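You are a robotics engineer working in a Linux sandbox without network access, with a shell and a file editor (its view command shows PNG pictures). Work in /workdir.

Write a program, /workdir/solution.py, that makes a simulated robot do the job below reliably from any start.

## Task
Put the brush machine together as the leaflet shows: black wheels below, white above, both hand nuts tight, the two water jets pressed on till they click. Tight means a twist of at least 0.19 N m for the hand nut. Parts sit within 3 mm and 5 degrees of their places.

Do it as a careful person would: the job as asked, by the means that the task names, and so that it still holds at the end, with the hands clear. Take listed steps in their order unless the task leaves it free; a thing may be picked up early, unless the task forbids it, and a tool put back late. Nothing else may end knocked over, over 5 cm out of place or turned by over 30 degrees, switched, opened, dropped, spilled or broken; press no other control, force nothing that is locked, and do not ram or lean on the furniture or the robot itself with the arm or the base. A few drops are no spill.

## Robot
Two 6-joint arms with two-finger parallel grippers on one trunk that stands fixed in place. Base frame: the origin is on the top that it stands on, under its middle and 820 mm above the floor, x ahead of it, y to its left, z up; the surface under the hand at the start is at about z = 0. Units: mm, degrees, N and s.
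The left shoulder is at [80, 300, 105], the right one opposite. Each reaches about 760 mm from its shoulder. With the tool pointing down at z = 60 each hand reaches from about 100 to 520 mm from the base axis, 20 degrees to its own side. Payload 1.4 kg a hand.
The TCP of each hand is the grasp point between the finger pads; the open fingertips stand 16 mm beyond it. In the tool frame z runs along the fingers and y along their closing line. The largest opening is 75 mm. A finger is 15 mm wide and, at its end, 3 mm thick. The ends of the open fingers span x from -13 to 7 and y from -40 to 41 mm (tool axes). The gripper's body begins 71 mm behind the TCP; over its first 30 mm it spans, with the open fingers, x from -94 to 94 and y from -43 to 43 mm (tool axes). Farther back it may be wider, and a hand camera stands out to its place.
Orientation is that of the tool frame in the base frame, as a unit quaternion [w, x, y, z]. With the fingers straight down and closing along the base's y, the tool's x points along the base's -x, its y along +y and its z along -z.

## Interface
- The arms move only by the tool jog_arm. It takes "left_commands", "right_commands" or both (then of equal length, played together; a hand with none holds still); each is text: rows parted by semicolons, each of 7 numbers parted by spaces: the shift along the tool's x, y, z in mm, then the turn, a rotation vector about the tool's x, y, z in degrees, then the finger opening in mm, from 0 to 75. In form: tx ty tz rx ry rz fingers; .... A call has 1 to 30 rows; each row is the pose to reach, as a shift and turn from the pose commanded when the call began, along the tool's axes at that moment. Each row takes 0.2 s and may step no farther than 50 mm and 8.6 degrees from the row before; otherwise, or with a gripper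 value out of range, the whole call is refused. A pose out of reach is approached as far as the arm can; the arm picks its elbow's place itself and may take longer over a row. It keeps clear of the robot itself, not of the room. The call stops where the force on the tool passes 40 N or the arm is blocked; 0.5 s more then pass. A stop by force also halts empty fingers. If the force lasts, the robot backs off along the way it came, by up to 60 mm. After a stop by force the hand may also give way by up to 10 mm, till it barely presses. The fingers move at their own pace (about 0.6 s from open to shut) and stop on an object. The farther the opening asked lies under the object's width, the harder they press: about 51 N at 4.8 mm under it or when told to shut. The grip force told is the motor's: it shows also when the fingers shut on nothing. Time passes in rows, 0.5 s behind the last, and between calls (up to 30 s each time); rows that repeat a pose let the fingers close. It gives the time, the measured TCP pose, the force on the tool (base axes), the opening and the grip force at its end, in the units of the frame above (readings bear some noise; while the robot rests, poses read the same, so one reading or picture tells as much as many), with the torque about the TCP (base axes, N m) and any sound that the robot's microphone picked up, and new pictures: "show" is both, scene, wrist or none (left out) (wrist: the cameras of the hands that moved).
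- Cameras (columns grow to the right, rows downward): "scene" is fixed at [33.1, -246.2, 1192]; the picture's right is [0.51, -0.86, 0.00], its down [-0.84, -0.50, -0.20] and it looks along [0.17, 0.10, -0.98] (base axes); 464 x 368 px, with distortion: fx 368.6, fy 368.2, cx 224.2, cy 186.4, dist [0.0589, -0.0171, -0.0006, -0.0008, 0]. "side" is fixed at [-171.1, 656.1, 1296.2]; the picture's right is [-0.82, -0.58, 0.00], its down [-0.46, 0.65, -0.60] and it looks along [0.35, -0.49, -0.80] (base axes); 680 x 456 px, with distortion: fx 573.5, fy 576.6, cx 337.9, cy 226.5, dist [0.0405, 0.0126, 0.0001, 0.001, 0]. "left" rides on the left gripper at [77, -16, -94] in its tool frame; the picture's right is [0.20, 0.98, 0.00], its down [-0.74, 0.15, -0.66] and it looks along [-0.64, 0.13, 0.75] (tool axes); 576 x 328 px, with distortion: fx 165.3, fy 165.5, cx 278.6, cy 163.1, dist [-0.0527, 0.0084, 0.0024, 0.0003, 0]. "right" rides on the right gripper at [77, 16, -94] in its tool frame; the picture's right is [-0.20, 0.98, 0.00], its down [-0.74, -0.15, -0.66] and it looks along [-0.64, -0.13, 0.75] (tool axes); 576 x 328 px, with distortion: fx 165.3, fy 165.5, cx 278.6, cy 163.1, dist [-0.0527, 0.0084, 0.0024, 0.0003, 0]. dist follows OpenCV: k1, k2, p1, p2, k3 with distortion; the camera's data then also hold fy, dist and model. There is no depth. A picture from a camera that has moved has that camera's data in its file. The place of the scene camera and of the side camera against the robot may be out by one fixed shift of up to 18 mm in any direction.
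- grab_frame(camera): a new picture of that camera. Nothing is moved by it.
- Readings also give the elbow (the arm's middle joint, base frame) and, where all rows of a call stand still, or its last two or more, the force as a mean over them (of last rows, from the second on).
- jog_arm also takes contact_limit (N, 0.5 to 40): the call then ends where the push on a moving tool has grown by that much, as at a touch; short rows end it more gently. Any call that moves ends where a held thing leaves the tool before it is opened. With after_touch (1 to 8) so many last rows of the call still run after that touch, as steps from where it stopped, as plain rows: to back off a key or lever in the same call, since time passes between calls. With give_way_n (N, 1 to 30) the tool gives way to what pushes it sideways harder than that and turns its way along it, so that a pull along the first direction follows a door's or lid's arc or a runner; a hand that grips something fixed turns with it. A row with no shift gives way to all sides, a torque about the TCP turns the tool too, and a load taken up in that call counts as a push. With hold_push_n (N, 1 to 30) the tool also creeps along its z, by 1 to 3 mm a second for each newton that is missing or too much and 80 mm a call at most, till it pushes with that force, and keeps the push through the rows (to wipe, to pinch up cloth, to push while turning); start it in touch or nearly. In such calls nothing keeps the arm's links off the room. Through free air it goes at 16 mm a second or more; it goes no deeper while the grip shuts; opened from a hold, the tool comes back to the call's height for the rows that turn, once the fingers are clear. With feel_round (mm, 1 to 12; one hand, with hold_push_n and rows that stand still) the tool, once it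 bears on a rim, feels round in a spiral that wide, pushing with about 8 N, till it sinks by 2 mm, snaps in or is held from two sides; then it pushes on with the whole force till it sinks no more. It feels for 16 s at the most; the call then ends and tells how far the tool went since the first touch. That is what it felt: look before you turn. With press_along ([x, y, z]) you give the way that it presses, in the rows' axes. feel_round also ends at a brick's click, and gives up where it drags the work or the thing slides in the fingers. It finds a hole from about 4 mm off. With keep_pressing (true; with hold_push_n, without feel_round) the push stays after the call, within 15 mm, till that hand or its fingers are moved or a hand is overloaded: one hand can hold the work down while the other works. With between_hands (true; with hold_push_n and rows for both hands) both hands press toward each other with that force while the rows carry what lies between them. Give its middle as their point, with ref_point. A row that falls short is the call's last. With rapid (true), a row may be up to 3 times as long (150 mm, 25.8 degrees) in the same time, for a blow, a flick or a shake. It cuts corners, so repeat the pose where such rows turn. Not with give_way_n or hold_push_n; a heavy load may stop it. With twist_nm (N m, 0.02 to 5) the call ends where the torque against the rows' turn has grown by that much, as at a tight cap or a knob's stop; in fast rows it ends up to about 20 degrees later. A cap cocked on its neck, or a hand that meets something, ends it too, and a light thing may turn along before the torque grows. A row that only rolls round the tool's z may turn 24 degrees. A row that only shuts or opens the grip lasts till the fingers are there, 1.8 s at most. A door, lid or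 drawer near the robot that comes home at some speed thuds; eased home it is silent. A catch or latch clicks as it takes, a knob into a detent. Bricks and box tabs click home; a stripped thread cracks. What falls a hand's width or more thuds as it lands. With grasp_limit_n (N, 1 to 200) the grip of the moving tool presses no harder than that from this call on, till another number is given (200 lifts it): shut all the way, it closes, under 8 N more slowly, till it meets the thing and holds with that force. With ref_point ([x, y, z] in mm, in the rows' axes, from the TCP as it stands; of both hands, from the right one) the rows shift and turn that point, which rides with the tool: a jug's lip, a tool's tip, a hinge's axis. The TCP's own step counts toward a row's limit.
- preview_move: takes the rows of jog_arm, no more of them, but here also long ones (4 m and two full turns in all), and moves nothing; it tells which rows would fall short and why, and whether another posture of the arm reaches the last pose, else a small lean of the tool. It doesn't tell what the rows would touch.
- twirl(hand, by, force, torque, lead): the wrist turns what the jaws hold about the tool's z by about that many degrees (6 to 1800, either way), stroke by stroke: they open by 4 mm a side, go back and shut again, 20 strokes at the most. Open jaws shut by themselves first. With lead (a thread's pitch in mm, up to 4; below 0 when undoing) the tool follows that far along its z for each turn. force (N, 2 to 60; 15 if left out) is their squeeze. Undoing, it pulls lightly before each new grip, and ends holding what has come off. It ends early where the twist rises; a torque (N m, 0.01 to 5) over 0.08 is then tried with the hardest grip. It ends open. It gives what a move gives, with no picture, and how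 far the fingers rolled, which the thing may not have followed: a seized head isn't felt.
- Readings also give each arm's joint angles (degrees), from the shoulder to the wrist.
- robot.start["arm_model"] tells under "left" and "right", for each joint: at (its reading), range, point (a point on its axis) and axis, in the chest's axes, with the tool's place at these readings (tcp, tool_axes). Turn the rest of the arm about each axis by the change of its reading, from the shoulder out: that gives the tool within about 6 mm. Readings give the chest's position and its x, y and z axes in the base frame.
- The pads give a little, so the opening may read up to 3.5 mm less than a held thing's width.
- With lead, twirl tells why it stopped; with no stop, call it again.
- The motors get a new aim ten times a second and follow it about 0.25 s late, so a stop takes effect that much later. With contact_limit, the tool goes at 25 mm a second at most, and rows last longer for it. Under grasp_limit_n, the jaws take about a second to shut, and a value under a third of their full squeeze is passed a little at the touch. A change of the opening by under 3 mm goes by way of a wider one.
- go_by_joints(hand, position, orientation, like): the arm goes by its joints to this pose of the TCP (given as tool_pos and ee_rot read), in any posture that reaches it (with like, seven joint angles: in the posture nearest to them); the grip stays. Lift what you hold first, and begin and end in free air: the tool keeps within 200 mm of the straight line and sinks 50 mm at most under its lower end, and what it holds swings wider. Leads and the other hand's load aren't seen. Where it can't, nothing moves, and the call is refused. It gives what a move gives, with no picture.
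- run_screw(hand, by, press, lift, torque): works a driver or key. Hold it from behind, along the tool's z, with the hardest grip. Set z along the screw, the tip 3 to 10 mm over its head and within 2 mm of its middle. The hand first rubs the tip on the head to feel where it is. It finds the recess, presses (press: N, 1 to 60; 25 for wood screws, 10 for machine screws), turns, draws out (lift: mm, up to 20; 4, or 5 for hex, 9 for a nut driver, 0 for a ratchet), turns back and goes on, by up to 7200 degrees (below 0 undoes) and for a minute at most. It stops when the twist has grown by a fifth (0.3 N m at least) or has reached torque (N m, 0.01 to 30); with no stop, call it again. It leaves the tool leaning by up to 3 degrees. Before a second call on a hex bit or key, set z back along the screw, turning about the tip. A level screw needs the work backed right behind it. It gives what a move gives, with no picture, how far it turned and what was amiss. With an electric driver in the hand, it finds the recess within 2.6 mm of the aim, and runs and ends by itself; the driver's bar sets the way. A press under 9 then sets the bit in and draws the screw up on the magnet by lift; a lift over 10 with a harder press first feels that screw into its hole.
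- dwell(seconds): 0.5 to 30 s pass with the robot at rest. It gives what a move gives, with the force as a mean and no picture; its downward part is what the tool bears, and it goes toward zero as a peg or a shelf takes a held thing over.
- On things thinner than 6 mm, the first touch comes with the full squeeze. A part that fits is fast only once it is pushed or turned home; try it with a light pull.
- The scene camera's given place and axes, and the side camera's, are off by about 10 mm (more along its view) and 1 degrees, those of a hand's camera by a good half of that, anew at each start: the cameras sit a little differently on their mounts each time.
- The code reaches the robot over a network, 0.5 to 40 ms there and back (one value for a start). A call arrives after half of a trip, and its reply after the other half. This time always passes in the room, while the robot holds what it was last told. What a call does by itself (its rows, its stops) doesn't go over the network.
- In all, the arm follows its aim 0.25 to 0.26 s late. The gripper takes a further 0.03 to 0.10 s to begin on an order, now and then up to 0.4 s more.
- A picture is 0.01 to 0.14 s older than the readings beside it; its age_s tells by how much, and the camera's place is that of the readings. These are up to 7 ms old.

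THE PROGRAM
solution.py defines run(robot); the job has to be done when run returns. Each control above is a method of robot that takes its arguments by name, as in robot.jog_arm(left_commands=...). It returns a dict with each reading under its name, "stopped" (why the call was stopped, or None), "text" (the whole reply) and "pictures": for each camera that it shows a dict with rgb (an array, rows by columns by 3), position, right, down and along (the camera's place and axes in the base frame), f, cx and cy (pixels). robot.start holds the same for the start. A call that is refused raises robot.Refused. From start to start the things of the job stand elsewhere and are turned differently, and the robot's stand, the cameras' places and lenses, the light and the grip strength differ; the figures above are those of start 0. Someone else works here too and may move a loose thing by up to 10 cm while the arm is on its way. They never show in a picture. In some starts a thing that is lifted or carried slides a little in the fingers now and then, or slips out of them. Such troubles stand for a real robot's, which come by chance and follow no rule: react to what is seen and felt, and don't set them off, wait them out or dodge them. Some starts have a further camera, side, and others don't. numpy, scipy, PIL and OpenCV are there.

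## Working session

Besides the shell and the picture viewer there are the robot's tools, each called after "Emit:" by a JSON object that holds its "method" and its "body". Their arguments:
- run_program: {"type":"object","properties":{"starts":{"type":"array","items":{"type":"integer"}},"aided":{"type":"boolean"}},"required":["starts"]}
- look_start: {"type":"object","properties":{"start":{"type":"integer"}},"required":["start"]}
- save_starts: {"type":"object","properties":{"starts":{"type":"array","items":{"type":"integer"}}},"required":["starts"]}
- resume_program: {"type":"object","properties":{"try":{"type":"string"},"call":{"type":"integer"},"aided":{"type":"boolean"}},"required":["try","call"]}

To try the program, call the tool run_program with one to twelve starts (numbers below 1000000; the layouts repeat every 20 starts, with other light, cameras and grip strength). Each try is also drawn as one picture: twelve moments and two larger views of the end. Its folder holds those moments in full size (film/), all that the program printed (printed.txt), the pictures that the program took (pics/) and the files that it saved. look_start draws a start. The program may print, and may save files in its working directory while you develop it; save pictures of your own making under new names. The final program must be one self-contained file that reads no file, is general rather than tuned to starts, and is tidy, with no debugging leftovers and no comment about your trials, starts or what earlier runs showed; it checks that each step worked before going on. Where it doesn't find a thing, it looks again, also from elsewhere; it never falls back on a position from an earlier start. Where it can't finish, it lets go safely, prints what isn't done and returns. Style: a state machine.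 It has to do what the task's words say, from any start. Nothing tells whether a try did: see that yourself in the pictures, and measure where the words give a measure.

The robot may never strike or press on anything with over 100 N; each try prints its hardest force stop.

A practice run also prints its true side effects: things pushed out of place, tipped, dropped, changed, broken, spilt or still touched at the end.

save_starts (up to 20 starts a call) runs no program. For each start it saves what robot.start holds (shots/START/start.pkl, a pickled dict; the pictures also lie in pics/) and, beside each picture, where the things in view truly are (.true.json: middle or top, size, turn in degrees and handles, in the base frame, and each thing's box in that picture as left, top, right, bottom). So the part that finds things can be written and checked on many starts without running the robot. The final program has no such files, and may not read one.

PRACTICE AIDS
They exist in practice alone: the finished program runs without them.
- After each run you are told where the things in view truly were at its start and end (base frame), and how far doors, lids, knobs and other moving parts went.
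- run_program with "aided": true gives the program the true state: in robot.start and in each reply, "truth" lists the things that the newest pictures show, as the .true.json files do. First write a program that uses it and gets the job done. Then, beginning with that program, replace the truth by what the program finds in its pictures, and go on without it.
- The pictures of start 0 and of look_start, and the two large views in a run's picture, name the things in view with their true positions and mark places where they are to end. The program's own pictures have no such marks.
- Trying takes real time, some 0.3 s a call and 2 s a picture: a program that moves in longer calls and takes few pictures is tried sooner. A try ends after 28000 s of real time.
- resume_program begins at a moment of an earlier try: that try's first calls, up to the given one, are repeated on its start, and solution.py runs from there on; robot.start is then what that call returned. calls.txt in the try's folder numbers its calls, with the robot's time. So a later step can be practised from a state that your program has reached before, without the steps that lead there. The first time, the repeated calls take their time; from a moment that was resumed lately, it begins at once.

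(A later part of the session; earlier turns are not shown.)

```bash
cd /workdir && cat src/f_world.py
```

```text
# ---------------------------------------------------------------------------
# The bench: what is known to be on it, how to look at it and how to get about on it
# ---------------------------------------------------------------------------

FAR_EDGE = 550.0                                   # nothing is looked for or carried beyond this x
SHAPE_DOUBT = spread(0.2, 0.2, 0.2, 0.15, 0.15, 0.15)
SEEN = 0.5                                         # share of an outline that has to be found
CAMERA_BOX = grid(*[both(18)] * 3)
FINGER_POINTS = {side: np.vstack([body.filling(9) for body in FINGERS[side]]) for side in FINGERS}
PALM_POINTS = np.vstack([body.filling(16) for body in PALM])


def resting(kind, sideways, upward=0.3):
    """The sigmas of a thing that stands upright."""
    return sideways, sideways, upward, 0.15, 0.15, np.degrees(sideways / kind.reach) if kind.symmetry else 0.1


class Bench:
    def __init__(self, robot):
        self.robot, self.belief = robot, Belief()
        self.left, self.right = (Arm(robot, side, self.belief) for side in ("left", "right"))
        self.things, self.machine = [], None

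    def of_kind(self, kind):
        return [thing for thing in self.things if thing.kind is kind]

    def add(self, kind, placed, sigmas):
        self.things.append(Thing(self.belief, kind, placed, sigmas))
        return self.things[-1]

    # Looking

    def picture(self, arm):
        view = View(self.robot.grab_frame(camera=arm.side)["pictures"][arm.side])
        arm.take_pose(view.stated @ inverse(arm.stated_mount), arm.angles)
        return view

    @staticmethod
    def hand_in_view(arm):
        return [(shape, inverse(arm.camera.pose) @ placed) for shape, placed in arm.bodies()]

    def setup(self, arm, things):
        """The things as (shape, pose) pairs in the camera's axes, their rows, and their covariance there."""
        poses, rows = zip(*(thing.seen_from(arm.camera) for thing in things))
        rows = np.vstack(rows)
        pairs = [(thing.kind.shape, placed) for thing, placed in zip(things, poses)]
        return pairs, rows, self.belief.expected(rows, block_diag(*[SHAPE_DOUBT] * len(things)))

    def align(self, arm, view, things, scene):
        """Bring the belief roughly onto the picture, moving the things as one."""
        pairs, rows, expected = self.setup(arm, things)
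        back = inverse(pairs[0][1])
        edges = joined([edges._replace(points=apply(back @ placed, edges.points),
                                       outward=edges.outward @ (back @ placed)[:3, :3].T)
                        for edges, (_, placed) in zip(outlines(view, pairs, scene, 5), pairs)])
        if len(edges.points) > 10:
            self.belief.learn(rows[:6], expected[:6, :6], best_step(view, edges, pairs[0][1], expected[:6, :6]))

    def measure(self, arm, view, things, scene):
        """Fit the things to the picture, and learn from those that are found. Gives each one's support."""
        support = {}
        while things:
            pairs, rows, expected = self.setup(arm, things)
            result = fit(view, pairs, expected, scene)
            support.update({thing: share for thing, share, count in zip(things, result.support, result.counts) if count > 8})
            missed = [n for n, thing in enumerate(things) if support.get(thing, 1) < 0.7 * SEEN]
            if not missed:
                self.belief.learn(rows, expected, result.steps, result.covariance)
                break
            scene = scene + [pairs[n] for n in missed]
            things = [thing for n, thing in enumerate(things) if n not in missed]
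        return support

    def in_sight(self, arm, view):
        back = inverse(arm.camera.place())
        near = [(thing, apply(back @ thing.place(), thing.kind.points)) for thing in self.things]
        return [thing for thing, points in near
                if (view.holds(view.pixels(points)) & (points[:, 2] > 20) & (points[:, 2] < 380)).any()]

    def around(self, arm, view, thing):
        """All else that the picture may show, as (shape, pose) pairs."""
        others = [other for other in self.in_sight(arm, view) if other is not thing]
        return self.hand_in_view(arm) + [(other.kind.shape, other.seen_from(arm.camera)[0]) for other in others]

    def retrace(self, arm, view, thing, sigmas, axes):
        """Follow the thing by about so much along the axes (as in Thing.loosen), if the picture shows it moved."""
        scene = self.around(arm, view, thing)
        pairs, rows, expected = self.setup(arm, [thing])
        (shape, placed), = pairs
        edges = outline(view, shape, placed, scene, 4)
        if len(edges.points) < 10:
            return False
        turned = step_axes(placed @ inverse(thing.pose) @ axes)
        wide = expected + turned @ spread(*sigmas) @ turned.T
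        step = best_step(view, edges, placed, wide)
        stayed, moved = fit(view, pairs, expected, scene), fit(view, [(shape, nudged(placed, step))], wide, scene)
        if moved.support[0] < max(stayed.support[0] + 0.12, SEEN):
            return False
        thing.loosen(sigmas, axes)
        self.belief.learn(rows, wide, step + moved.steps)
        return True

    def look(self, arm, lead=None, view=None):
        """Take a picture and learn from it. A leading thing is first searched for within its whole doubt."""
        view = view or self.picture(arm)
        if arm.held:
            self.retrace(arm, view, arm.held, (6, 0.1, 6, 0.1, 7, 0.1), np.eye(4))
        if lead:
            self.align(arm, view, [lead], self.around(arm, view, lead))
        return view, self.measure(arm, view, self.in_sight(arm, view), self.hand_in_view(arm))

    def calibrate_camera(self, arm):
        """Find where the camera sits on the hand, from the fingers at several openings."""
        fingers = [Thing(self.belief, Kind("finger", FINGERS[side], None, None), pose(), [0.1] * 6, arm) for side in FINGERS]
        for opening in (FULL_OPENING, 45, 20, FULL_OPENING):
            arm.fingers(opening)
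            view = self.picture(arm)
            for finger, (_, placed) in zip(fingers, arm.bodies()):
                finger.restart(placed, [0.1] * 6, arm)
            self.align(arm, view, fingers, self.hand_in_view(arm)[2:])
            support = self.measure(arm, view, fingers, self.hand_in_view(arm)[2:])
        if min(support.get(finger, 0) for finger in fingers) < SEEN:
            raise Trouble(f"the {arm.side} camera does not show its fingers")

    # Finding

    def free_spots(self, kind, centre, half, levels):
        """Places for the kind around the centre that no known thing takes up."""
        step = np.clip(kind.reach / 10, 2.5, 7)
        spots = grid(centre[0] + span(half, step), centre[1] + span(half, step), levels)
        spots = spots[(spots[:, 0] > 80) & (spots[:, 0] < FAR_EDGE + 10 - kind.points[:, :2].max(0).min())]
        for thing in self.things:
            local = np.abs(apply(inverse(thing.place()), spots)[:, :2])
            if thing.kind.symmetry == 180:
                outside = (local - thing.kind.points[:, :2].max(0)).max(1)
            else:
                outside = np.linalg.norm(local, axis=1) - thing.kind.reach
            spots = spots[(outside > 0.6 * kind.points[:, :2].max(0).min()) | isinstance(thing.parent, Arm)]
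        return spots

    def find(self, arm, view, kind, centre, half, levels=(BOARD,)):
        """Look for one more thing of the kind in the arm's picture, around the centre."""
        camera, hand = arm.camera.place(), self.hand_in_view(arm)
        back = inverse(camera)
        scene = hand + [(thing.kind.shape, back @ thing.place()) for thing in self.in_sight(arm, view)]
        spots = self.free_spots(kind, centre, half, levels)
        depth = apply(back, spots)[:, 2]
        spots = spots[(depth > 30) & (depth < 300) & view.holds(view.pixels(apply(back, spots)), -20)]
        if not len(spots):
            return None
        doubt = step_axes(back) @ spread(*resting(kind, 4, 2)) @ step_axes(back).T + spread(0, 0, 0, 0.5, 0.5, 0.5)
        best, best_support = None, SEEN
        for placed in itertools.islice(candidates(view, camera, kind, spots, view.uncovered(hand)), 4):
            result = fit(view, [(kind.shape, back @ placed)], doubt, scene, (3, 2, 1, 1))
            whole = outline(view, kind.shape, back @ placed, whole=True).weight.sum()
            support = result.support[0] * min(1, result.counts[0] / whole / 0.65)
            if support > best_support:
                found = camera @ nudged(back @ placed, result.steps)
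                best, best_support = upright((*found[:2, 3], placed[2, 3]), yaw_of(found)), support
        return None if best is None else self.add(kind, best, resting(kind, 5, 0.3 if len(levels) == 1 else 8))

    def find_machine(self, view):
        """The machine's rough place from a camera that overlooks the bench."""
        spots = grid(np.arange(150, FAR_EDGE, 6), span(500, 6), (BOARD + DECK_HEIGHT,))
        for placed in candidates(view, view.stated, MACHINE, spots, view.uncovered([])):
            self.machine = self.add(MACHINE, placed, (15, 15, 0.3, 0.1, 0.1, 3))
            return True
        return False

    # Getting about

    def bulk(self, arm, width=None, laden=True):
        """Points all over the hand and what it holds, in tool axes."""
        width = arm.width if width is None else width
        points = [FINGER_POINTS[side] + (0, side * width / 2, 0) for side in FINGERS]
        points += [PALM_POINTS, apply(arm.camera.pose, CAMERA_BOX)]
        if arm.held and laden:
            points.append(apply(arm.held.pose, arm.held.kind.points))
        return np.vstack(points)

    def clearance(self, points, ignored=()):
        """The least distance from these points to the things on the bench, up to 30 mm."""
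        least = 30.0
        for thing in self.things:
            if thing in ignored or isinstance(thing.parent, Arm):
                continue
            local = apply(inverse(thing.place()), points)
            low, high = thing.kind.points.min(0) - 37, thing.kind.points.max(0) + 37
            local = local[((local > low) & (local < high)).all(1)]
            for body in thing.kind.solids if len(local) else ():
                near = local[np.linalg.norm(local - body.centre, axis=1) < body.radius + least]
                if len(near):
                    least = min(least, body.distance(near).min())
        return least

    def room(self, bulk, tool):
        """Clearance for travelling: from the things, the boards and the far edge."""
        points = apply(tool, bulk)
        return min(self.clearance(points), points[:, 2].min() - BOARD, FAR_EDGE + 25 - points[:, 0].max())

    @staticmethod
    def raised(arm, angles, height, inward):
        """Angles for the tool above where these have it and drawn in, leaning out as far as its reach asks."""
        tool = arm.place(angles)
        outward = upright(yaw=arm.bearing(tool[:3, 3]))
        for lean, more in sorted(grid(range(0, 41, 8), (0, 30, 60, 100)), key=lambda way: way[0] + way[1] / 2):
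            step = step_axes(outward) @ (-inward - more, 0, max(height - tool[2, 3], 0), 0, -lean, 0)
            via = arm.angles_for(nudged(tool, step), angles)
            if arm.chain.leeway(via) > 2:
                return via
        return None

    def travel(self, arm, goal, opening=None):
        """Take the hand through free air to the goal, rising over what is in the way."""
        end = arm.angles_for(goal)
        if arm.chain.leeway(end) < 0:
            raise Trouble(f"the {arm.side} arm cannot reach")
        bulk = self.bulk(arm, max(arm.width, opening or 0))
        ends = [arm.place(), goal]
        rooms = [self.room(bulk, tool) for tool in ends]
        ways = grid(np.arange(min(tool[2, 3] for tool in ends), 420, 25), (0, 70, 140))
        for height, inward in sorted(ways, key=lambda way: way[0] + 2 * way[1]):
            vias = [self.raised(arm, angles, height, inward) for angles in (arm.angles, end)]
            if any(via is None for via in vias):
                continue
            path = [angles for first, last in itertools.pairwise([arm.angles, *vias, end])
                    for angles in np.linspace(first, last, int(np.abs(last - first).max() / 4) + 2)[1:]]
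            if all(self.room(bulk, tool) > min(20, *(room - 3 + norm(tool[:3, 3] - at[:3, 3]) / 6 for room, at in zip(rooms, ends)))
                   for tool in map(arm.place, path)):
                arm.follow(path, opening)
                return
        raise Trouble(f"no free way for the {arm.side} arm")
```

```bash
cd /workdir && cat src/g_job.py
```

```text
# ---------------------------------------------------------------------------
# The job
# ---------------------------------------------------------------------------

# A step of the leaflet: the part's seat on the machine, and the height at which it meets what guides it there.
Step = namedtuple("Step", "kind seat mouth")


def leaflet():
    steps = [Step(PAN, (0, 0, 0), SHAFT_TOP), Step(SOLE, (0, 0, 2), FENCE_TOP)]
    steps += [Step(JET, (NIPPLE_X, side * NIPPLE_Y, NIPPLE_FOOT), NIPPLE_TOP) for side in (1, -1)]
    level = COLLAR_TOP
    for kind, height in ((BLACK_WHEEL, 34), (SPACER, 14), (WHITE_WHEEL, 34), (DISC, 9), (NUT, 22)):
        steps += [Step(kind, (0, side * SHAFT_Y, level), SHAFT_TOP) for side in (1, -1)]
        level += height
    return steps + [Step(GUARD, (POST_X, 0, 0), POST_TOP)]


def lifting(kind, height):
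    """The step that lifts a part. The guard also leans toward the robot as it rises, or the wrist could not follow."""
    return np.array([0, 0, height, 0, -np.clip(height / 6, 0, 9) * (kind is GUARD), 0])


class Job:
    def __init__(self, robot):
        self.robot, self.bench = robot, Bench(robot)
        self.left, self.right = self.bench.left, self.bench.right

    # Getting ready

    @staticmethod
    def rest_pose(arm):
        return leaning((330, 1.4 * arm.stand[1], 230), 0, 35)

    def park(self, arm):
        self.bench.travel(arm, self.rest_pose(arm))

    def prepare(self):
        for arm in (self.right, self.left):
            arm.move(nudged(arm.place(), (0, 0, 25, 0, -8, 0)))
            arm.move(self.rest_pose(arm))
            arm.jump(arm.angles_for(self.rest_pose(arm)))
            arm.move(leaning((480, 1.4 * arm.stand[1], 330), 0, 65))
            self.bench.calibrate_camera(arm)
            arm.move(self.rest_pose(arm))

    def view_from(self, arm, position, yaw, pitch, lead=None):
        tools = (leaning(position, yaw, more) for more in range(pitch, 80, 5))
        tool = next((tool for tool in tools if arm.chain.leeway(arm.angles_for(tool)) > 2), None)
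        if tool is not None:
            self.bench.travel(arm, tool)
        return self.bench.look(arm, lead)

    def locate_machine(self):
        bench = self.bench
        if not bench.find_machine(View(self.robot.grab_frame(camera="scene")["pictures"]["scene"])):
            raise Trouble("the machine base is not in sight")
        machine = bench.machine
        views = {self.right: (((-95, 0, 170), 10, 22), ((-115, 0, 80), 10, 25), ((-105, 95, 120), 35, 25), ((-40, -140, 170), 30, 28)),
                 self.left: (((-45, 235, 70), -50, 25), ((-110, 185, 60), -40, 25))}
        for arm, places in views.items():
            for offset, yaw, pitch in places:
                self.view_from(arm, apply(machine.place(), offset), yaw_of(machine.place()) + yaw, pitch, machine)
            self.park(arm)

    def missing(self):
        return [kind for kind in PARTS for _ in range(kind.count - len(self.bench.of_kind(kind)))]

    def survey(self):
        bench = self.bench
        for arm, places in ((self.right, ((290, -450, -10), (360, -470, 25), (370, -440, -45))), (self.left, ((280, 300, 0), (400, 300, 0)))):
            for x, y, yaw in places:
                view, _ = self.view_from(arm, (x, y, 150), yaw, 12)
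                for kind in self.missing():
                    bench.find(arm, view, kind, (x + 50, y), 260)
                bench.look(arm, view=view)
            self.park(arm)

    # Taking hold and letting go

    def best_of(self, arm, options, bulk, lift, ignored=()):
        """The best (cost, tool pose) option that is in reach and clear of things, there and after the lift."""
        best = np.inf, None
        for cost, tool in sorted(options, key=lambda option: option[0]):
            if cost >= best[0]:
                break
            leeway = min(arm.chain.leeway(arm.angles_for(at)) for at in (tool, nudged(tool, lift)))
            room = self.bench.clearance(apply(tool, bulk), ignored) if leeway > 2 else -1
            cost += max(12 - room, 0) + 0.5 * max(12 - leeway, 0)
            if room > 1 and cost < best[0]:
                best = cost, tool
        return best

    @staticmethod
    def awkwardness(arm, tool):
        return abs(wrap(yaw_of(tool @ pose(turn=(0, 180, 0))) - arm.bearing(tool[:3, 3]))) / 15

    def grasp_for(self, arm, part, pitch):
        """The cost and the tool's pose in the part's axes of the best way for this arm to take it."""
        kind, placed = part.kind, part.place()
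        if kind is GUARD:
            grasps = [upright(yaw=yaw) @ leaning((-85, 0, kind.grip_level), 0, pitch) @ pose(-TOE) for yaw in (90, -90)]
        else:
            grasps = [upright(yaw=yaw) @ leaning((-3.5, 0, kind.grip_level), 0, pitch) @ pose(-HEEL)
                      for yaw in np.arange(0, 360, kind.symmetry or 15)]
        options = [(self.awkwardness(arm, placed @ grasp), placed @ grasp) for grasp in grasps]
        cost, tool = self.best_of(arm, [option for option in options if option[0] < 8.5],
                                  self.bench.bulk(arm, kind.width + 16), lifting(kind, 45), [part])
        return cost, None if tool is None else inverse(placed) @ tool

    def landing_for(self, arm, kind, grasp, places, rise):
        """The cost and the part's pose of the best way to put it, so grasped, in one of the places."""
        tools = [placed @ upright(yaw=yaw) @ grasp for placed in places for yaw in np.arange(0, 360, kind.symmetry or 10)]
        options = [(self.awkwardness(arm, tool), tool) for tool in tools]
        hand = self.bench.bulk(arm, kind.width + 16, laden=False)
        cost, tool = self.best_of(arm, [option for option in options if option[0] < 8.5], hand[hand[:, 2] < -20], lifting(kind, rise))
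        return cost, None if tool is None else tool @ inverse(grasp)

    def seat_for(self, arm, step, grasp):
        return self.landing_for(arm, step.kind, grasp, [self.bench.machine.place() @ pose(step.seat)], step.mouth - step.seat[2] + 15)

    def plan(self, step):
        """The part, the arm and the grasp for the step, and whether that arm can also mount it."""
        parts = [part for part in self.bench.of_kind(step.kind) if not part.parent]
        plans = []
        for part, arm, (rank, pitch) in itertools.product(parts, (self.right, self.left), enumerate(step.kind.pitches)):
            cost, grasp = self.grasp_for(arm, part, pitch)
            if grasp is not None:
                cost += self.seat_for(arm, step, grasp)[0] + rank + 5 * (arm is self.left)
                plans.append((cost, part, arm, grasp, True))
        if not any(cost < 25 for cost, *_ in plans):
            for part, (rank, pitch) in itertools.product(parts, enumerate((14, 22, 30))):
                cost, grasp = self.grasp_for(self.left, part, pitch)
                plans.append((25 + cost + rank, part, self.left, grasp, False))
        cost, *plan = min(plans, key=lambda plan: plan[0], default=(np.inf,))
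        if cost == np.inf:
            raise Trouble(f"the {step.kind.name} cannot be taken")
        return plan

    def pick(self, arm, part, grasp):
        bench, kind = self.bench, part.kind
        rise = kind.height - kind.grip_level + 14
        bench.travel(arm, shifted(part.place() @ grasp, z=rise + 6), kind.width + 16)
        part.loosen(resting(kind, 2, 0))
        _, support = bench.look(arm, part)
        if support.get(part, 0) < SEEN:
            raise Trouble(f"the {kind.name} is not where it was")
        arm.settle(shifted(part.place() @ grasp, z=rise), within=2, tries=2)
        arm.move(shifted(part.place() @ grasp, z=3), pace=5, contact_limit=15)
        bench.look(arm)
        arm.settle(part.place() @ grasp, within=1.0, tries=2)
        arm.fingers(0)
        if abs(arm.width - kind.width + 1.5) > 3:
            raise Trouble(f"the fingers did not close on the {kind.name}")
        level = inverse(arm.place()) @ part.place() @ upright(yaw=yaw_of(grasp @ pose(turn=(0, 180, 0))))
        part.hand_to(arm)
        arm.held = part
        part.pose[1, 3] = 0
        part.loosen((1.0, 0.3, 0.3, 0.3, 0.7, 1.0 if kind.symmetry else 0), level)
        bench.look(arm)
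        arm.move(self.holding(arm, nudged(part.place(), lifting(kind, 45 if kind is GUARD else 30))), pace=8)

    def check_hold(self, arm):
        """See that the held part is still in the fingers, and where."""
        part = arm.held
        part.loosen((0.5, 0.1, 0.5, 0.1, 0.5, 0.1))
        _, support = self.bench.look(arm)
        if support.get(part, 0) < 0.7 * SEEN or arm.width < part.kind.width / 3:
            raise Trouble(f"the {part.kind.name} has slipped")

    def holding(self, arm, placed):
        """The tool's pose that has the held part at this one."""
        return placed @ inverse(arm.held.pose)

    def let_go(self, arm):
        part = arm.held
        part.hand_to(None)
        arm.held = None
        arm.fingers(min(part.kind.width + 16, FULL_OPENING))
        return part

    def set_down(self, arm):
        """Stand the held part on the table between the arms."""
        bench, part = self.bench, arm.held
        spots = [upright((*apply(bench.machine.place(), (x, 222, 0))[:2], TABLE), 90) for x in (-130, -90, -50)]
        _, placed = self.landing_for(arm, part.kind, inverse(part.pose), spots, 40)
        if placed is None:
            raise Trouble(f"there is no room to set the {part.kind.name} down")
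        bench.travel(arm, self.holding(arm, shifted(placed, z=40)))
        self.check_hold(arm)
        arm.settle(self.holding(arm, shifted(placed, z=12)), within=2)
        arm.move(self.holding(arm, shifted(placed, z=-3)), pace=3, free=False)
        self.let_go(arm)
        part.restart(upright((*part.pose[:2, 3], TABLE), yaw_of(part.pose)), resting(part.kind, 3))
        arm.move(shifted(arm.place(), z=part.kind.height - part.kind.grip_level + 30), pace=10)

    # Fitting. A seat is the part's pose in the machine's axes; heights are counted from it.

    def over(self, arm, seat, height):
        return self.holding(arm, self.bench.machine.place() @ nudged(seat, lifting(arm.held.kind, height)))

    def line_up(self, arm, seat, height):
        """Hold the part still at this height, in line with its seat as the camera sees it."""
        for _ in range(3):
            arm.settle(self.over(arm, seat, height), within=0.7)
            self.check_hold(arm)
            miss = gap(self.over(arm, seat, height) @ arm.held.pose, arm.held.place())
            if norm(miss[:2]) < 0.8 and abs(miss[2]) < 2:
                break

    def height_over(self, arm, seat):
        return (inverse(self.bench.machine.place() @ seat) @ arm.held.place())[2, 3]

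    def lower(self, arm, seat, height, pace=2, **options):
        """Lower the part toward this height, and tell how far short of it it ends."""
        arm.move(self.over(arm, seat, height), pace=pace, free=False, **options)
        return self.height_over(arm, seat) - height

    def stir(self, arm, seat, height, radius):
        """Circle with the part, bearing down lightly, so that it finds its way."""
        centre, path, angles = self.over(arm, seat, height), [], arm.angles
        for share in np.arange(1, 25) / 24:
            size = radius * min(3 * share, 1, 6 * (1 - share))
            angles = arm.angles_for(shifted(centre, size * np.cos(6 * np.pi * share), size * np.sin(6 * np.pi * share)), angles)
            path.append(angles)
        arm.follow(path, free=False)
        return self.height_over(arm, seat) - height

    def sink(self, arm, seat, height, **options):
        short = self.lower(arm, seat, height, **options)
        for radius in (2, 3.5, 5):
            if short < 3:
                return True
            target = max(height, height + short - 8)
            if self.stir(arm, seat, target, radius) < 3 and target > height:
                short = self.lower(arm, seat, height, **options)
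            else:
                short = self.height_over(arm, seat) - height
        return short < 3

    def bring(self, arm, step):
        """Carry the held part to just over the mouth of its guide. Gives its seat and the mouth's height."""
        mouth = step.mouth - step.seat[2]
        _, placed = self.seat_for(arm, step, inverse(arm.held.pose))
        if placed is None:
            raise Trouble(f"the {step.kind.name} cannot be brought to its place")
        seat = inverse(self.bench.machine.place()) @ placed
        self.bench.travel(arm, self.over(arm, seat, mouth + 15))
        self.check_hold(arm)
        self.line_up(arm, seat, mouth + 5)
        return seat, mouth

    def leave(self, arm, seat):
        part = self.let_go(arm)
        turned = yaw_of(inverse(self.bench.machine.place()) @ part.pose)
        part.restart(upright(seat[:3, 3], turned), resting(part.kind, 0.5, 0.5), self.bench.machine)
        back = arm.place()[:3, 2] * (-1, -1, 0)
        arm.move(shifted(arm.place(), z=part.kind.height - part.kind.grip_level + 8), pace=8)
        arm.move(shifted(arm.place(), *(35 * back / norm(back))[:2], 10))

    def mount(self, arm, step):
        seat, mouth = self.bring(arm, step)
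        end = FENCE_TOP - step.seat[2] - SOLE.grip_level - 1 if step.kind is SOLE else -1
        if not self.sink(arm, seat, max(mouth - 9, end)):
            raise Trouble(f"the {step.kind.name} does not go on")
        if mouth - 9 > end and not self.sink(arm, seat, end, pace=5, contact_limit=15):
            raise Trouble(f"the {step.kind.name} does not go down")
        self.leave(arm, seat)
```

```bash
cd /workdir && cat devlayer.py e6.py fake.py tr.sh calls.py replay.py ed.py
```

```text
# ----- development layer -----
import pickle, time, traceback, functools, os
np.set_printoptions(precision=1, suppress=True, linewidth=200)
NAMES={'brush machine base':MACHINE,'splash pan':PAN,'sole brush':SOLE,'splash guard':GUARD,'black brush wheel':BLACK_WHEEL,'white brush wheel':WHITE_WHEEL,'spacer ring':SPACER,'clamp disc':DISC,'hand nut':NUT,'water jet':JET}
class Rec:
    def __init__(s,robot):
        s._r=robot; s.start=robot.start; s.Refused=robot.Refused; s.log=[]; s.clock=0; s.truth=robot.start.get('truth')
    def __getattr__(s,name):
        def call(**kw):
            r=getattr(s._r,name)(**kw); e=dict(r); e.pop('text',None)
            if r.get('pictures'): e['pictures']={c:{**p,'rgb':cv2.imencode('.png',np.asarray(p['rgb']))[1].tobytes()} for c,p in r['pictures'].items()}
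            s.log.append((name,kw,e)); s.clock=r.get('clock',s.clock)
            if r.get('truth'): s.truth=r['truth']
            extra={k:v for k,v in r.items() if not k.startswith(('left','right','chest')) and k not in('clock','text','pictures','truth','stopped','taken')}
            if extra or r.get('stopped'): say('   !!',r.get('stopped'),extra)
            return r
        return call
    def dump(s): pickle.dump(dict(start=s.start,log=s.log),open('log.pkl','wb'))
REC=None
LINES=[]
def say(*a): LINES.append(' '.join(['%d %.0f'%(len(REC.log),REC.clock),*map(str,a)]))
def vs_truth(t):
    c=apply(t.place(),(0,0,30.5 if t.kind is MACHINE else {PAN:8.5,SOLE:18,NUT:11}.get(t.kind,t.kind.height/2)))
    T=[x for x in REC.truth or [] if NAMES.get(x['name']) is t.kind]
    if not T: return '-'
    x=min(T,key=lambda x:norm(c-x['centre'])); d=c-x['centre']
    return '%s%s%s'%(d,' y%.1f'%wrap(yaw_of(t.place())-x['yaw']-(0 if t.kind is NUT else 90),t.kind.symmetry) if t.kind.symmetry else '',' t%.1f/%s'%(tilt_of(t.place()),x['tilt']) if x['tilt'] or tilt_of(t.place())>1 else '')
def trace(cls,name,fmt=None,before=False):
    f=getattr(cls,name)
    @functools.wraps(f)
    def g(s,*a,**k):
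        if before: say('>',name,*[getattr(x,'side',None) or getattr(getattr(x,'kind',x),'name','') for x in a])
        r=f(s,*a,**k)
        t=fmt(s,r,*a,**k) if fmt else None
        if t is not None: say(' ',name,t)
        return r
    setattr(cls,name,g)
def short(t): return ''.join(w[:3] for w in t.kind.name.split())
def look_fmt(b,r,arm,lead=None,view=None):
    sup=r[1]; m=[t for t in (lead,arm.held,b.machine) if t in sup]
    return arm.side[0]+' '+' '.join('%s:%.2f'%(short(t),v) for t,v in sup.items())+' | '+' '.join(short(t)+vs_truth(t) for t in dict.fromkeys(m))
def force(arm): return 'F%s w%.1f'%(np.array(arm.reply[arm.side+'_ft_force']),arm.width)
def install():
    trace(Bench,'look',look_fmt)
    trace(Bench,'find',lambda b,r,arm,view,kind,*a,**k:kind.name+(' %s %s'%(r.place()[:3,3],vs_truth(r)) if r else ' -'))
    trace(Bench,'calibrate_camera',lambda b,r,arm:gap(arm.camera.pose,arm.stated_mount))
    trace(Arm,'fingers',lambda a,r,o:'%s %s'%(o,force(a)))
    for n in ('lower','stir'): trace(Job,n,lambda j,r,arm,seat,h,*a,**k:'h%.1f short %.1f off %s %s'%(h,r,gap(arm.held.place(),j.bench.machine.place()@seat),force(arm)))
    trace(Bench,'retrace',lambda b,r,arm,v,t,*a:'MOVED '+short(t) if r else None)
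    trace(Arm,'move',lambda a,r,goal,**k:'%s %s'%(gap(a.place(),goal),force(a) if k.get('free')==False else ''))
    for n in ('pick','set_down','mount'): trace(Job,n,None,True)
def run(robot):
    global REC
    REC=Rec(robot); install(); t=time.process_time()
    try: dev_run(REC)
    except Exception: say(traceback.format_exc())
    finally:
        REC.dump(); say('cpu %.0f'%(time.process_time()-t)); open('trace.txt','w').write('\n'.join(LINES)+'\n'); print(LINES[-2][-200:])
def which(robot):
    p=[x for x in robot.start['truth'] if x['name']=='splash pan'][0]['centre']
    return min(PANS,key=lambda k:norm(np.array(PANS[k])-p[:2]))
def fetch(j,step):
    while True:
        part,arm,grasp,direct=j.plan(step); other=j.left if arm is j.right else j.right
        if norm(gap(j.rest_pose(other),other.place())[:3])>30: j.park(other)
        j.pick(arm,part,grasp)
        if direct: return arm
        j.set_down(arm)
PANS={0: [478.0, 343.0], 1: [470.0, 346.0], 2: [449.0, 336.0], 3: [430.0, 329.0], 4: [443.0, 335.0], 5: [463.0, 325.0], 7: [456.0, 341.0], 8: [480.0, 327.0], 9: [439.0, 337.0], 10: [473.0, 339.0], 11: [470.0, 325.0], 12: [442.0, 332.0], 13: [428.0, 326.0], 14: [440.0, 339.0], 15: [456.0, 330.0], 17: [459.0, 319.0], 18: [456.0, 333.0], 19: [464.0, 340.0]}
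def tr(name): return [(x['centre'],x['yaw'],x['tilt']) for x in REC.truth if name in x['name']]
def jet(j,step):
    arm=fetch(j,step); seat,mouth=j.bring(arm,step)
    j.lower(arm,seat,4); j.bench.look(arm)
    for f in (5,10,15,20,25,30):
        j.lower(arm,seat,j.height_over(arm,seat)-1,push=(0,0,-f,0,0,0)); say('push',f,tr('jet'),REC.log[-1][2].keys()-REC.log[1][2].keys())
        if j.height_over(arm,seat)<0: break
    j.lower(arm,seat,j.height_over(arm,seat)+.5); j.bench.look(arm)
    j.lower(arm,seat,j.height_over(arm,seat)+1,push=(0,0,4,0,0,0)); say('pull',tr('jet'))
    j.lower(arm,seat,j.height_over(arm,seat)-.5)
    j.leave(arm,seat); j.bench.look(arm)
def nut(j,step,n):
    b=j.bench; arm=fetch(j,step); grasp=inverse(arm.held.pose)
    def tool(yaw,h): return b.machine.place()@upright((*step.seat[:2],step.seat[2]+h),yaw)@grasp
    y0=yaw_of(grasp@pose(turn=(0,180,0)))
    ok=[y for y in range(-90,120,5) if arm.chain.leeway(arm.angles_for(tool(y-y0,25)))>2]; say('range',ok[0],ok[-1])
    hi=ok[-1]-y0; size=120 if ok[-1]-ok[0]>=115 else 60; hi-=max(ok[-1]-ok[0]-size,0)/2
    seat=upright(step.seat,hi)
    b.travel(arm,j.over(arm,seat,40)); j.check_hold(arm); j.line_up(arm,seat,27); grasp=inverse(arm.held.pose)
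    j.lower(arm,seat,20); b.look(arm); say(tr('nut'))
    j.lower(arm,seat,15); b.look(arm); say(tr('nut'))
    part=arm.held
    for k in range(n):
        h=j.height_over(arm,seat); path=[]; q=arm.angles
        for y in np.linspace(hi,hi-size,size//7+1)[1:]: q=arm.angles_for(tool(y,h-.5),q); path.append(q)
        arm.follow(path,free=False,push=(0,0,-4,0,0,0),twist_nm=.6)
        say('stroke',k,'h %.1f'%j.height_over(arm,seat),gap(arm.place(),tool(hi-size,h)),force(arm),arm.reply['right_wrist_torque'],tr('nut'))
        if arm.reply['stopped']: b.look(arm); break
        if k<2 or k%4==0: b.look(arm)
        if k==1: j.lower(arm,upright(step.seat,hi-size),j.height_over(arm,seat)+1,push=(0,0,4,0,0,0)); say('pull',tr('nut')); j.lower(arm,upright(step.seat,hi-size),j.height_over(arm,seat)-1)
        h=j.height_over(arm,seat)
        arm.fingers(56); path=[]; q=arm.angles
        for y in np.linspace(hi-size,hi,size//7+1)[1:]: q=arm.angles_for(tool(y,h+.5),q); path.append(q)
        arm.follow(path,free=False); say('back',gap(arm.place(),tool(hi,h+.5)),tr('nut'))
        arm.fingers(0); part.loosen((1,.3,1,.3,1,1)); b.look(arm); grasp_now=inverse(part.pose); say('regrip',gap(grasp_now,grasp))
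    j.let_go(arm); arm.move(shifted(arm.place(),z=25)); b.look(arm)
def dev_run(robot):
    j=Job(robot); b=j.bench; n=which(robot); S=leaflet()
    j.prepare(); j.locate_machine(); j.survey()
    say('missing',[k.name for k in j.missing()]); 
    for t in b.things: say(short(t),vs_truth(t))
    if n in(1,):
        for s in S[2:4]: jet(j,s)
    if n in(2,): nut(j,S[13],12)
    if n in(3,): nut(j,S[12],12)
    if n in(5,7):
        g=b.of_kind(GUARD)[0]
        for y in (-60,60): j.view_from(j.right,apply(upright(g.pose[:3,3]),(-140,y,110)),0,25,g)
        j.mount(fetch(j,S[14]),S[14]); b.look(j.right)
    if n in(8,):
        for s in (S[4],S[6],S[8],S[10]): arm=fetch(j,s); j.mount(arm,s); b.look(arm)
    if n in(9,):
        for s in (S[5],S[7],S[9],S[11]): arm=fetch(j,s); j.mount(arm,s); b.look(arm)
    if n in(14,):
        for s in S[:2]: arm=fetch(j,s); j.mount(arm,s); b.look(arm)
"""A crude stand-in for the robot: perfect joints, pictures from nowhere. Only for catching slips in the code."""
import sys, pickle, numpy as np
from tools import load, truth
src=open('/workdir/solution.py').read(); G={}; exec(compile(src,'/workdir/solution.py','exec'),G); globals().update(G)
class Fake:
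    class Refused(Exception): pass
    def __init__(s,n):
        s.start=load(n); s.last={k:v for k,v in s.start.items() if k not in('pictures','arm_model')}; s.ch={h:Chain(s.start,h) for h in('left','right')}
        s.q={h:s.ch[h].rest.copy() for h in s.ch}; s.cmd={h:s.ch[h].forward(s.q[h]) for h in s.ch}
        s.M={h:inverse(s.cmd[h])@View(s.start['pictures'][h]).stated for h in s.ch}; s.job=None
    def put(s,h,T):
        q=s.ch[h].solve(T,s.q[h]); assert q is not None
        if s.ch[h].leeway(q)<-1.5: print('LIMIT',q)
        a=getattr(JOB[0],h) if JOB else None
        if a and a.held: q=q-np.degrees(s.ch[h].jacobian(q).T@np.array([0,0,a.held.kind.weight*np.degrees(.001),0,0,0])/STIFFNESS)
        q=np.clip(s.q[h],q-FRICTION*1.1,q+FRICTION*.9); T=s.ch[h].forward(q)
        s.q[h]=q; x,y,z,w=Rotation.from_matrix(T[:3,:3]).as_quat()
        s.last.update({h+'_tool_pos':T[:3,3].tolist(),h+'_ee_rot':[w,x,y,z],h+'_joint angles':np.insert(q,2,0).tolist()}); s.last['clock']+=.2
    def jog_arm(s,**k):
        for h in s.ch:
            if h+'_commands' in k:
                rows=np.array([r.split() for r in k[h+'_commands'].split(';')],float); assert len(rows)<=30
                d=np.diff(np.vstack([np.zeros(7),rows]),axis=0); assert np.linalg.norm(d[:,:3],axis=1).max()<50 and np.linalg.norm(d[:,3:6],axis=1).max()<8.6,d
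                for r in rows: T=s.cmd[h]@pose(r[:3],r[3:6]); s.put(h,T)
                s.cmd[h]=T; s.last[h+'_grip_width']=max(r[6],s.width)
        s.last['clock']+=.5; return dict(s.last)
    width=0
    def go_by_joints(s,hand,position,orientation):
        w,x,y,z=orientation; s.cmd[hand]=pose(position,Rotation.from_quat([x,y,z,w]).as_rotvec(degrees=True)); s.put(hand,s.cmd[hand]); return dict(s.last)
    def grab_frame(s,camera):
        p=dict(s.start['pictures'][camera])
        if camera in s.ch: T=s.ch[camera].forward(s.q[camera])@s.M[camera]; p.update(position=T[:3,3],right=T[:3,0],down=T[:3,1],along=T[:3,2])
        return dict(pictures={camera:p},stopped=None,text='')
n=int(sys.argv[1]); R=Fake(n); R.start['truth']=truth(n)
JOB=[]; ji=Job.__init__
def ini(j,*a): ji(j,*a); JOB.append(j)
Job.__init__=ini
def look(b,arm,lead=None,view=None):
    if len(b.things)==1 and arm.side=='left': b.machine.pose=upright((354,-166,82))
    return view or b.picture(arm),{t:1 for t in b.things}
def find(b,arm,view,kind,*a,**k):
    T=[x for x in truth(n) if NAMES[x['name']] is kind]; i=len(b.of_kind(kind))
    if i<len(T): x=T[i]; return b.add(kind,upright((*x['centre'][:2],12),x['yaw']+(0 if kind is NUT else 90)),resting(kind,2))
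Bench.look=look; Bench.find=find; Bench.calibrate_camera=lambda b,a:None
pk=Job.pick
def pick(j,arm,part,*a): R.width=part.kind.width-1; return pk(j,arm,part,*a)
Job.pick=pick
import os; os.chdir('/workdir/tmp'); run(R)
#!/bin/bash
# tr.sh run from to [filter-out]
awk -v a=${2:-0} -v b=${3:-99999} '($1+0>=a && $1+0<=b) || $1+0==0 && last {print; last=1; next} {last=0}' runs/$1/trace.txt | grep -vE "${4:-^$}" | sed -E 's/ +/ /g; s/\[ /[/g; s/\. / /g; s/\.\]/]/g' | cut -c1-${W:-200}
import sys,numpy as np
from replay import log
np.set_printoptions(precision=1,suppress=True,linewidth=200)
L=log(sys.argv[1])['log']; a,b=int(sys.argv[2]),int(sys.argv[3]); h=sys.argv[4] if len(sys.argv)>4 else 'right'
for n in range(a,min(b,len(L))+1):
    nm,k,e=L[n-1]
    rows=len(k.get(h+'_commands','').split(';'))
    o={x:v for x,v in k.items() if 'commands' not in x}
    print(n,nm,rows,o if nm!='go_by_joints' else '',*( [e['clock'],np.array(e[h+'_tool_pos']),'F',np.array(e[h+'_ft_force']),'T',e[h+'_wrist_torque'],'w',e[h+'_grip_width'],e[h+'_finger_force'],e['stopped']] if h+'_tool_pos' in e else []),*[ (t['name'][:8],t['centre'],t['yaw'],t['tilt']) for t in e.get('truth') or [] if len(sys.argv)>5 and sys.argv[5] in t['name']])
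"""replay(run, upto=None, src=None): re-run a try's program on its logged replies. Gives the namespace and the looks."""
import sys, pickle, glob, os, io, contextlib, numpy as np, cv2
from tools import sheet, save
class Done(BaseException): pass
class Replay:
    class Refused(Exception): pass
    def __init__(s,L,upto): s.start=L['start']; s.L=L['log']; s.n=0; s.upto=upto or len(s.L)
    def __getattr__(s,name):
        def call(**kw):
            if s.n>=min(s.upto,len(s.L)): raise Done
            nm,k,e=s.L[s.n]; s.n+=1
            if nm!=name: print('DIVERGED at',s.n,nm,name,file=sys.stderr); raise Done
            if 'refused' in e: raise s.Refused(e['refused'])
            e=dict(e)
            if e.get('pictures'): e['pictures']={c:{**p,'rgb':cv2.imdecode(np.frombuffer(p['rgb'],np.uint8),1)} for c,p in e['pictures'].items()}
            return e
        return call
def folder(run): return sorted(glob.glob(f'/workdir/runs/{run}'))[0]
def log(run): return pickle.load(open(folder(run)+'/log.pkl','rb'))
def replay(run,upto=None,src=None,quiet=True,patch=None):
    path=src or folder(run)+'/solution.py'; G={}
    exec(compile(open(path).read(),path,'exec'),G)
    R=Replay(log(run),upto); looks={}; G['looks']=looks
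    old=G['Bench'].look
    def look(b,arm,*a,**k):
        r=old(b,arm,*a,**k); view=r[0]
        looks[R.n]=dict(view=view,names=[t.kind.name for t in b.in_sight(arm,view)],pairs=[(t.kind.shape,t.seen_from(arm.camera)[0]) for t in b.in_sight(arm,view)],hand=b.hand_in_view(arm),camera=arm.camera.place(),tool=arm.place())
        return r
    G['Bench'].look=look
    init=G['Job'].__init__
    def ini(j,*a): G['J']=j; init(j,*a)
    G['Job'].__init__=ini
    if patch: patch(G)
    G['Rec'].dump=lambda s:None
    cwd=os.getcwd(); os.chdir('/workdir/tmp')
    try:
        with contextlib.redirect_stdout(io.StringIO() if quiet else sys.stdout): G['run'](R)
    except Done: pass
    os.chdir(cwd)
    return G
def overlay(G,view,pairs,scene=(),scale=2,crop=None,gamma=.7,marks=True):
    im=(255*(view.rgb/255)**gamma).astype(np.uint8); im=cv2.resize(im,None,fx=scale,fy=scale,interpolation=cv2.INTER_CUBIC)
    for e,(s,T) in zip(G['outlines'](view,pairs,scene),pairs) if marks else ():
        if not len(e.points): continue
        px=G['edge_pixels'](view,e,T)[0]; nr,way,m=G['match_edges'](view,e,T,1)
        for p,w,mm in zip(px,way,m):
            cv2.circle(im,tuple(np.round(((p+.5)*scale-.5)*4).astype(int)),4,(0,255,0) if abs(w)<1.2 and mm>.25 else (255,0,255),-1,cv2.LINE_AA,2)
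    if crop: im=im[int(crop[1]*scale):int(crop[3]*scale),int(crop[0]*scale):int(crop[2]*scale)]
    return im
def show(G,ns,name='v.png',cols=2,**k):
    sheet(name,[(n,overlay(G,G['looks'][n]['view'],G['looks'][n]['pairs'],G['looks'][n]['hand'],**k)) for n in ns],cols)
def raw(run,ns,name='v.png',cols=2,scale=2,crop=None,gamma=.7):
    L=log(run)['log']; it=[]
    for n in ns:
        p=list(L[n-1][2]['pictures'].values())[0]; im=cv2.imdecode(np.frombuffer(p['rgb'],np.uint8),1)
        it.append((n,(255*(im/255)**gamma).astype(np.uint8)))
    sheet(name,it,cols,scale,crop)
if __name__=='__main__':
    ns=[int(x) for x in sys.argv[2].split(',')]; opt=eval('dict(%s)'%(sys.argv[3] if len(sys.argv)>3 else ''))
    if opt.pop('raw',0): raw(sys.argv[1],ns,**opt)
    else: show(replay(sys.argv[1],max(ns)+1),ns,**opt)
def sub(path,old,new,count=1):
    path='/workdir/'+path; s=open(path).read(); assert old in s,(path,old[:60]); open(path,'w').write(s.replace(old,new,count))
def between(path,a,b,new):
    path='/workdir/'+path; s=open(path).read(); i=s.index(a); j=s.index(b,i) if b else len(s); open(path,'w').write(s[:i]+new+s[j:])
V,C,B,A,W,J='src/b_vision.py','src/c_shapes.py','src/d_belief.py','src/e_arm.py','src/f_world.py','src/g_job.py'
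```

View /workdir/start0/pics/000_side.png

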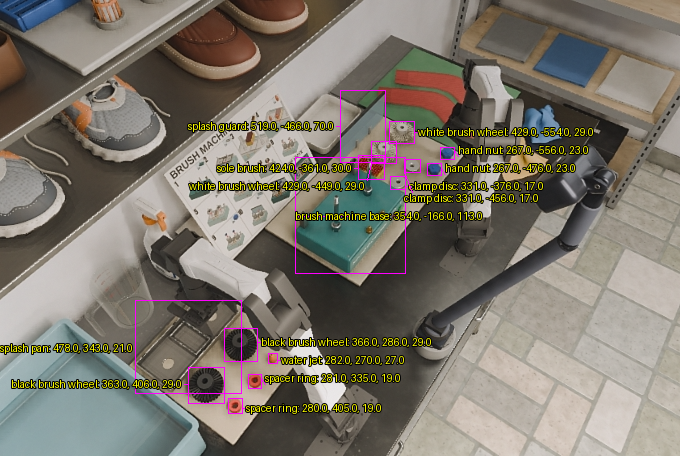

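```bash
cd /workdir && ls runs && tail -45 runs/007_start9/trace.txt | sed -E 's/ +/ /g; s/\[ /[/g; s/\. / /g; s/\.\]/]/g' | cut -c1-200
```

```text
002_start0
003_start0
004_start1
004_start10
004_start14
004_start4
005_start1
005_start10
005_start4
006_start1
006_start14
006_start4
007_start1
007_start14
007_start2
007_start3
007_start5
007_start7
007_start8
007_start9
59 108 move [1.1 -0 -3.1 -0.5 0.1 -0.1] 
60 108 look r watjet:0.64 watjet:0.20 blawhe:0.87 blawhe:0.57 sparin:0.75 sparin:0.57 splpan:0.79 | 
61 110 move [1 0.2 -2.2 0.1 -0.1 -0.1] 
62 110 move [0.4 2.9 5.3 0.8 -0.5 0.1] 
63 112 fingers 0 F[0.6 -2.3 0.4] w31.9
64 112 look r watjet:0.66 watjet:0.44 blawhe:0.42 blawhe:0.83 sparin:0.79 sparin:0.74 splpan:0.78 | blawhe[2.9 -8.4 -0.2] t0.3/3
65 114 move [0.9 -2.1 -2.8 -0.4 0.4 -0.2] 
65 114 > mount right black wheel
67 120 look r macbas:0.90 solbru:0.60 whiwhe:0.89 whiwhe:0.86 splgua:0.97 blawhe:0.52 splpan:0.72 | blawhe[-9.8 -7.2 1 ] t0.8/2 macbas[-6.2 -7.7 -0.6] y-1.3
68 122 move [-2.2 1 -1.6 -0.2 0.8 0.4] 
69 122 move [0.2 0.1 -0.2 -0 0.2 0.1] 
70 122 look r macbas:0.89 solbru:0.49 whiwhe:0.86 whiwhe:0.73 splgua:0.97 blawhe:0.53 splpan:0.70 | blawhe[-9.6 -6.7 1.1] t0.2/2 macbas[-6.3 -7.6 -0.6] y-1.3
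71 124 move [-0.5 0.2 -0.8 -0.1 0.1 0.2] 
72 125 move [4.1 0.8 0.2 -0.1 0.4 0 ] 
73 126 move [1.4 -0.1 1.7 -0 -0.2 -0.1] 
74 126 move [-2 0.2 -1.9 -0.1 0.2 0.1] 
75 126 look r macbas:0.88 solbru:0.46 whiwhe:0.85 whiwhe:0.67 splgua:0.97 blawhe:0.60 splpan:0.70 | blawhe[-10.1 -6.6 0.7] t0.2/2 macbas[-6.4 -7.6 -0.6] y-1.3
76 128 move [-1.2 -0.6 -0.5 -0.1 0.1 -0.2] 
77 129 move [-0.5 -0.3 -0.4 0.1 0 -0.1] 
78 130 move [-0.1 -0.5 -0.3 -0 0.1 -0.1] 
79 130 look r macbas:0.91 solbru:0.45 whiwhe:0.85 whiwhe:0.69 splgua:0.96 blawhe:0.63 splpan:0.76 | blawhe[-9.7 -7.2 1.3] t0.2/2 macbas[-6.4 -7.6 -0.5] y-1.3
80 132 move [0.1 -0 7.8 0.1 -1.1 -0.1] F[1.7 0.5 6.3] w31.9
80 132 lower h104.0 short 8.0 off [1.2 0.1 111.9 0.1 -1.1 -0.1] F[1.7 0.5 6.3] w31.9
81 138 stir h104.0 short 7.2 off [0.7 -0.5 111.2 0.2 -1.3 -0.3] F[-2.5 0.2 -1.3] w31.9
82 144 stir h104.0 short 0.7 off [-0.3 -0.6 104.7 -0.1 -0 -0 ] F[0.9 0.3 1.3] w31.9
83 147 !! stopped in row 12 (right hand): the force on the tool changed by as much as was asked; the commanded pose now lies on the row's line, as far along as the tool got {'stopped in row 12 (right 
83 147 move [-2.1 0.4 87.1 0.9 -6.1 -0 ] F[-4.4 -0.5 -2.5] w31.9
83 147 lower h-1.0 short 88.3 off [2.5 1.1 87.3 0.9 -6.1 -0 ] F[-4.4 -0.5 -2.5] w31.9
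84 152 stir h79.3 short 3.5 off [-0.3 0.5 82.7 -0 0.1 0.1] F[-1.5 -1.5 -0.1] w31.9
85 158 stir h74.7 short 6.4 off [-0.2 -0.4 81.2 -0 -0.3 -0.2] F[1.1 1.3 3.8] w31.9
86 163 stir h73.2 short 5.3 off [-0.7 -0 78.5 0 -0.3 -0 ] F[-1.4 0 1.8] w31.9
86 163 Traceback (most recent call last):
 File "solution.py", line 1455, in run
 try: dev_run(REC)
 ~~~~~~~^^^^^
 File "solution.py", line 1522, in dev_run
 for s in (S[5],S[7],S[9],S[11]): arm=fetch(j,s); j.mount(arm,s); b.look(arm)
 ~~~~~~~^^^^^^^
 File "solution.py", line 1433, in g
 r=f(s,*a,**k)
 File "solution.py", line 1397, in mount
 raise Trouble(f"the {step.kind.name} does not go down")
<run_path>.Trouble: the black wheel does not go down

86 163 cpu 19
```

```bash
cd /workdir && tail -32 runs/007_start7/trace.txt | sed -E 's/ +/ /g; s/\[ /[/g; s/\. / /g; s/\.\]/]/g' | cut -c1-220; echo; tail -22 runs/007_start5/trace.txt | sed -E 's/ +/ /g; s/\[ /[/g; s/\. / /g; s/\.\]/]/g' | cut -c1-220
```

```text
64 107 move [-0.4 0.2 2.8 0.1 -0.6 0 ] 
65 108 move [-0.2 -0.1 3.1 -0.1 -0.6 0 ] 
66 109 fingers 0 F[-5.8 0.9 0.4] w5.4
67 109 look r macbas:0.17 whiwhe:0.89 cladis:1.00 cladis:1.00 hannut:1.00 hannut:0.91 whiwhe:0.85 splgua:0.37 | splgua[-14.5 -5.6 0.2] y-0.7 t0.1/1 macbas[-10.2 -3.6 -0.4] y-1.0
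68 112 move [3.6 1.7 -8.3 -0.4 1.3 0.1] 
68 112 > mount right splash guard
72 128 look r macbas:0.95 splgua:0.36 watjet:0.87 watjet:0.85 blawhe:1.00 splpan:0.78 | splgua[-11.5 -5.1 0.2] y-1.0 t9.9/10 macbas[-10.5 -3.3 -0.3] y-0.9
73 129 move [-0.5 -0.2 -0.3 -0.3 0.3 -0.1] 
74 129 look r macbas:0.95 splgua:0.26 watjet:1.00 watjet:0.90 splpan:0.66 | splgua[-11.3 -4.7 0.9] y-0.9 t8.7/9 macbas[-10.7 -3.2 -0.3] y-0.9
74 129 Traceback (most recent call last):
 File "solution.py", line 1455, in run
 try: dev_run(REC)
 ~~~~~~~^^^^^
 File "solution.py", line 1518, in dev_run
 j.mount(fetch(j,S[14]),S[14]); b.look(j.right)
 ~~~~~~~^^^^^^^^^^^^^^^^^^^^^^
 File "solution.py", line 1433, in g
 r=f(s,*a,**k)
 File "solution.py", line 1392, in mount
 seat, mouth = self.bring(arm, step)
 ~~~~~~~~~~^^^^^^^^^^^
 File "solution.py", line 1380, in bring
 self.line_up(arm, seat, mouth + 5)
 ~~~~~~~~~~~~^^^^^^^^^^^^^^^^^^^^^^
 File "solution.py", line 1336, in line_up
 self.check_hold(arm)
 ~~~~~~~~~~~~~~~^^^^^
 File "solution.py", line 1299, in check_hold
 raise Trouble(f"the {part.kind.name} has slipped")
<run_path>.Trouble: the splash guard has slipped

74 129 cpu 15

57 96 look r macbas:0.82 solbru:0.83 cladis:0.77 cladis:0.25 hannut:0.40 whiwhe:0.74 whiwhe:0.84 splgua:0.92 | splgua[14.9 6 -0.6] y0.6 macbas[11 3.9 -0.4] y0.7
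57 96 > pick right splash guard 
57 96 Traceback (most recent call last):
 File "solution.py", line 1455, in run
 try: dev_run(REC)
 ~~~~~~~^^^^^
 File "solution.py", line 1518, in dev_run
 j.mount(fetch(j,S[14]),S[14]); b.look(j.right)
 ~~~~~^^^^^^^^^
 File "solution.py", line 1466, in fetch
 j.pick(arm,part,grasp)
 ~~~~~~^^^^^^^^^^^^^^^^
 File "solution.py", line 1433, in g
 r=f(s,*a,**k)
 File "solution.py", line 1273, in pick
 bench.travel(arm, shifted(part.place() @ grasp, z=rise + 6), kind.width + 16)
 ~~~~~~~~~~~~^^^^^^^^^^^^^^^^^^^^^^^^^^^^^^^^^^^^^^^^^^^^^^^^^^^^^^^^^^^^^^^^^
 File "solution.py", line 1113, in travel
 raise Trouble(f"the {arm.side} arm cannot reach")
<run_path>.Trouble: the right arm cannot reach

57 96 cpu 12
```

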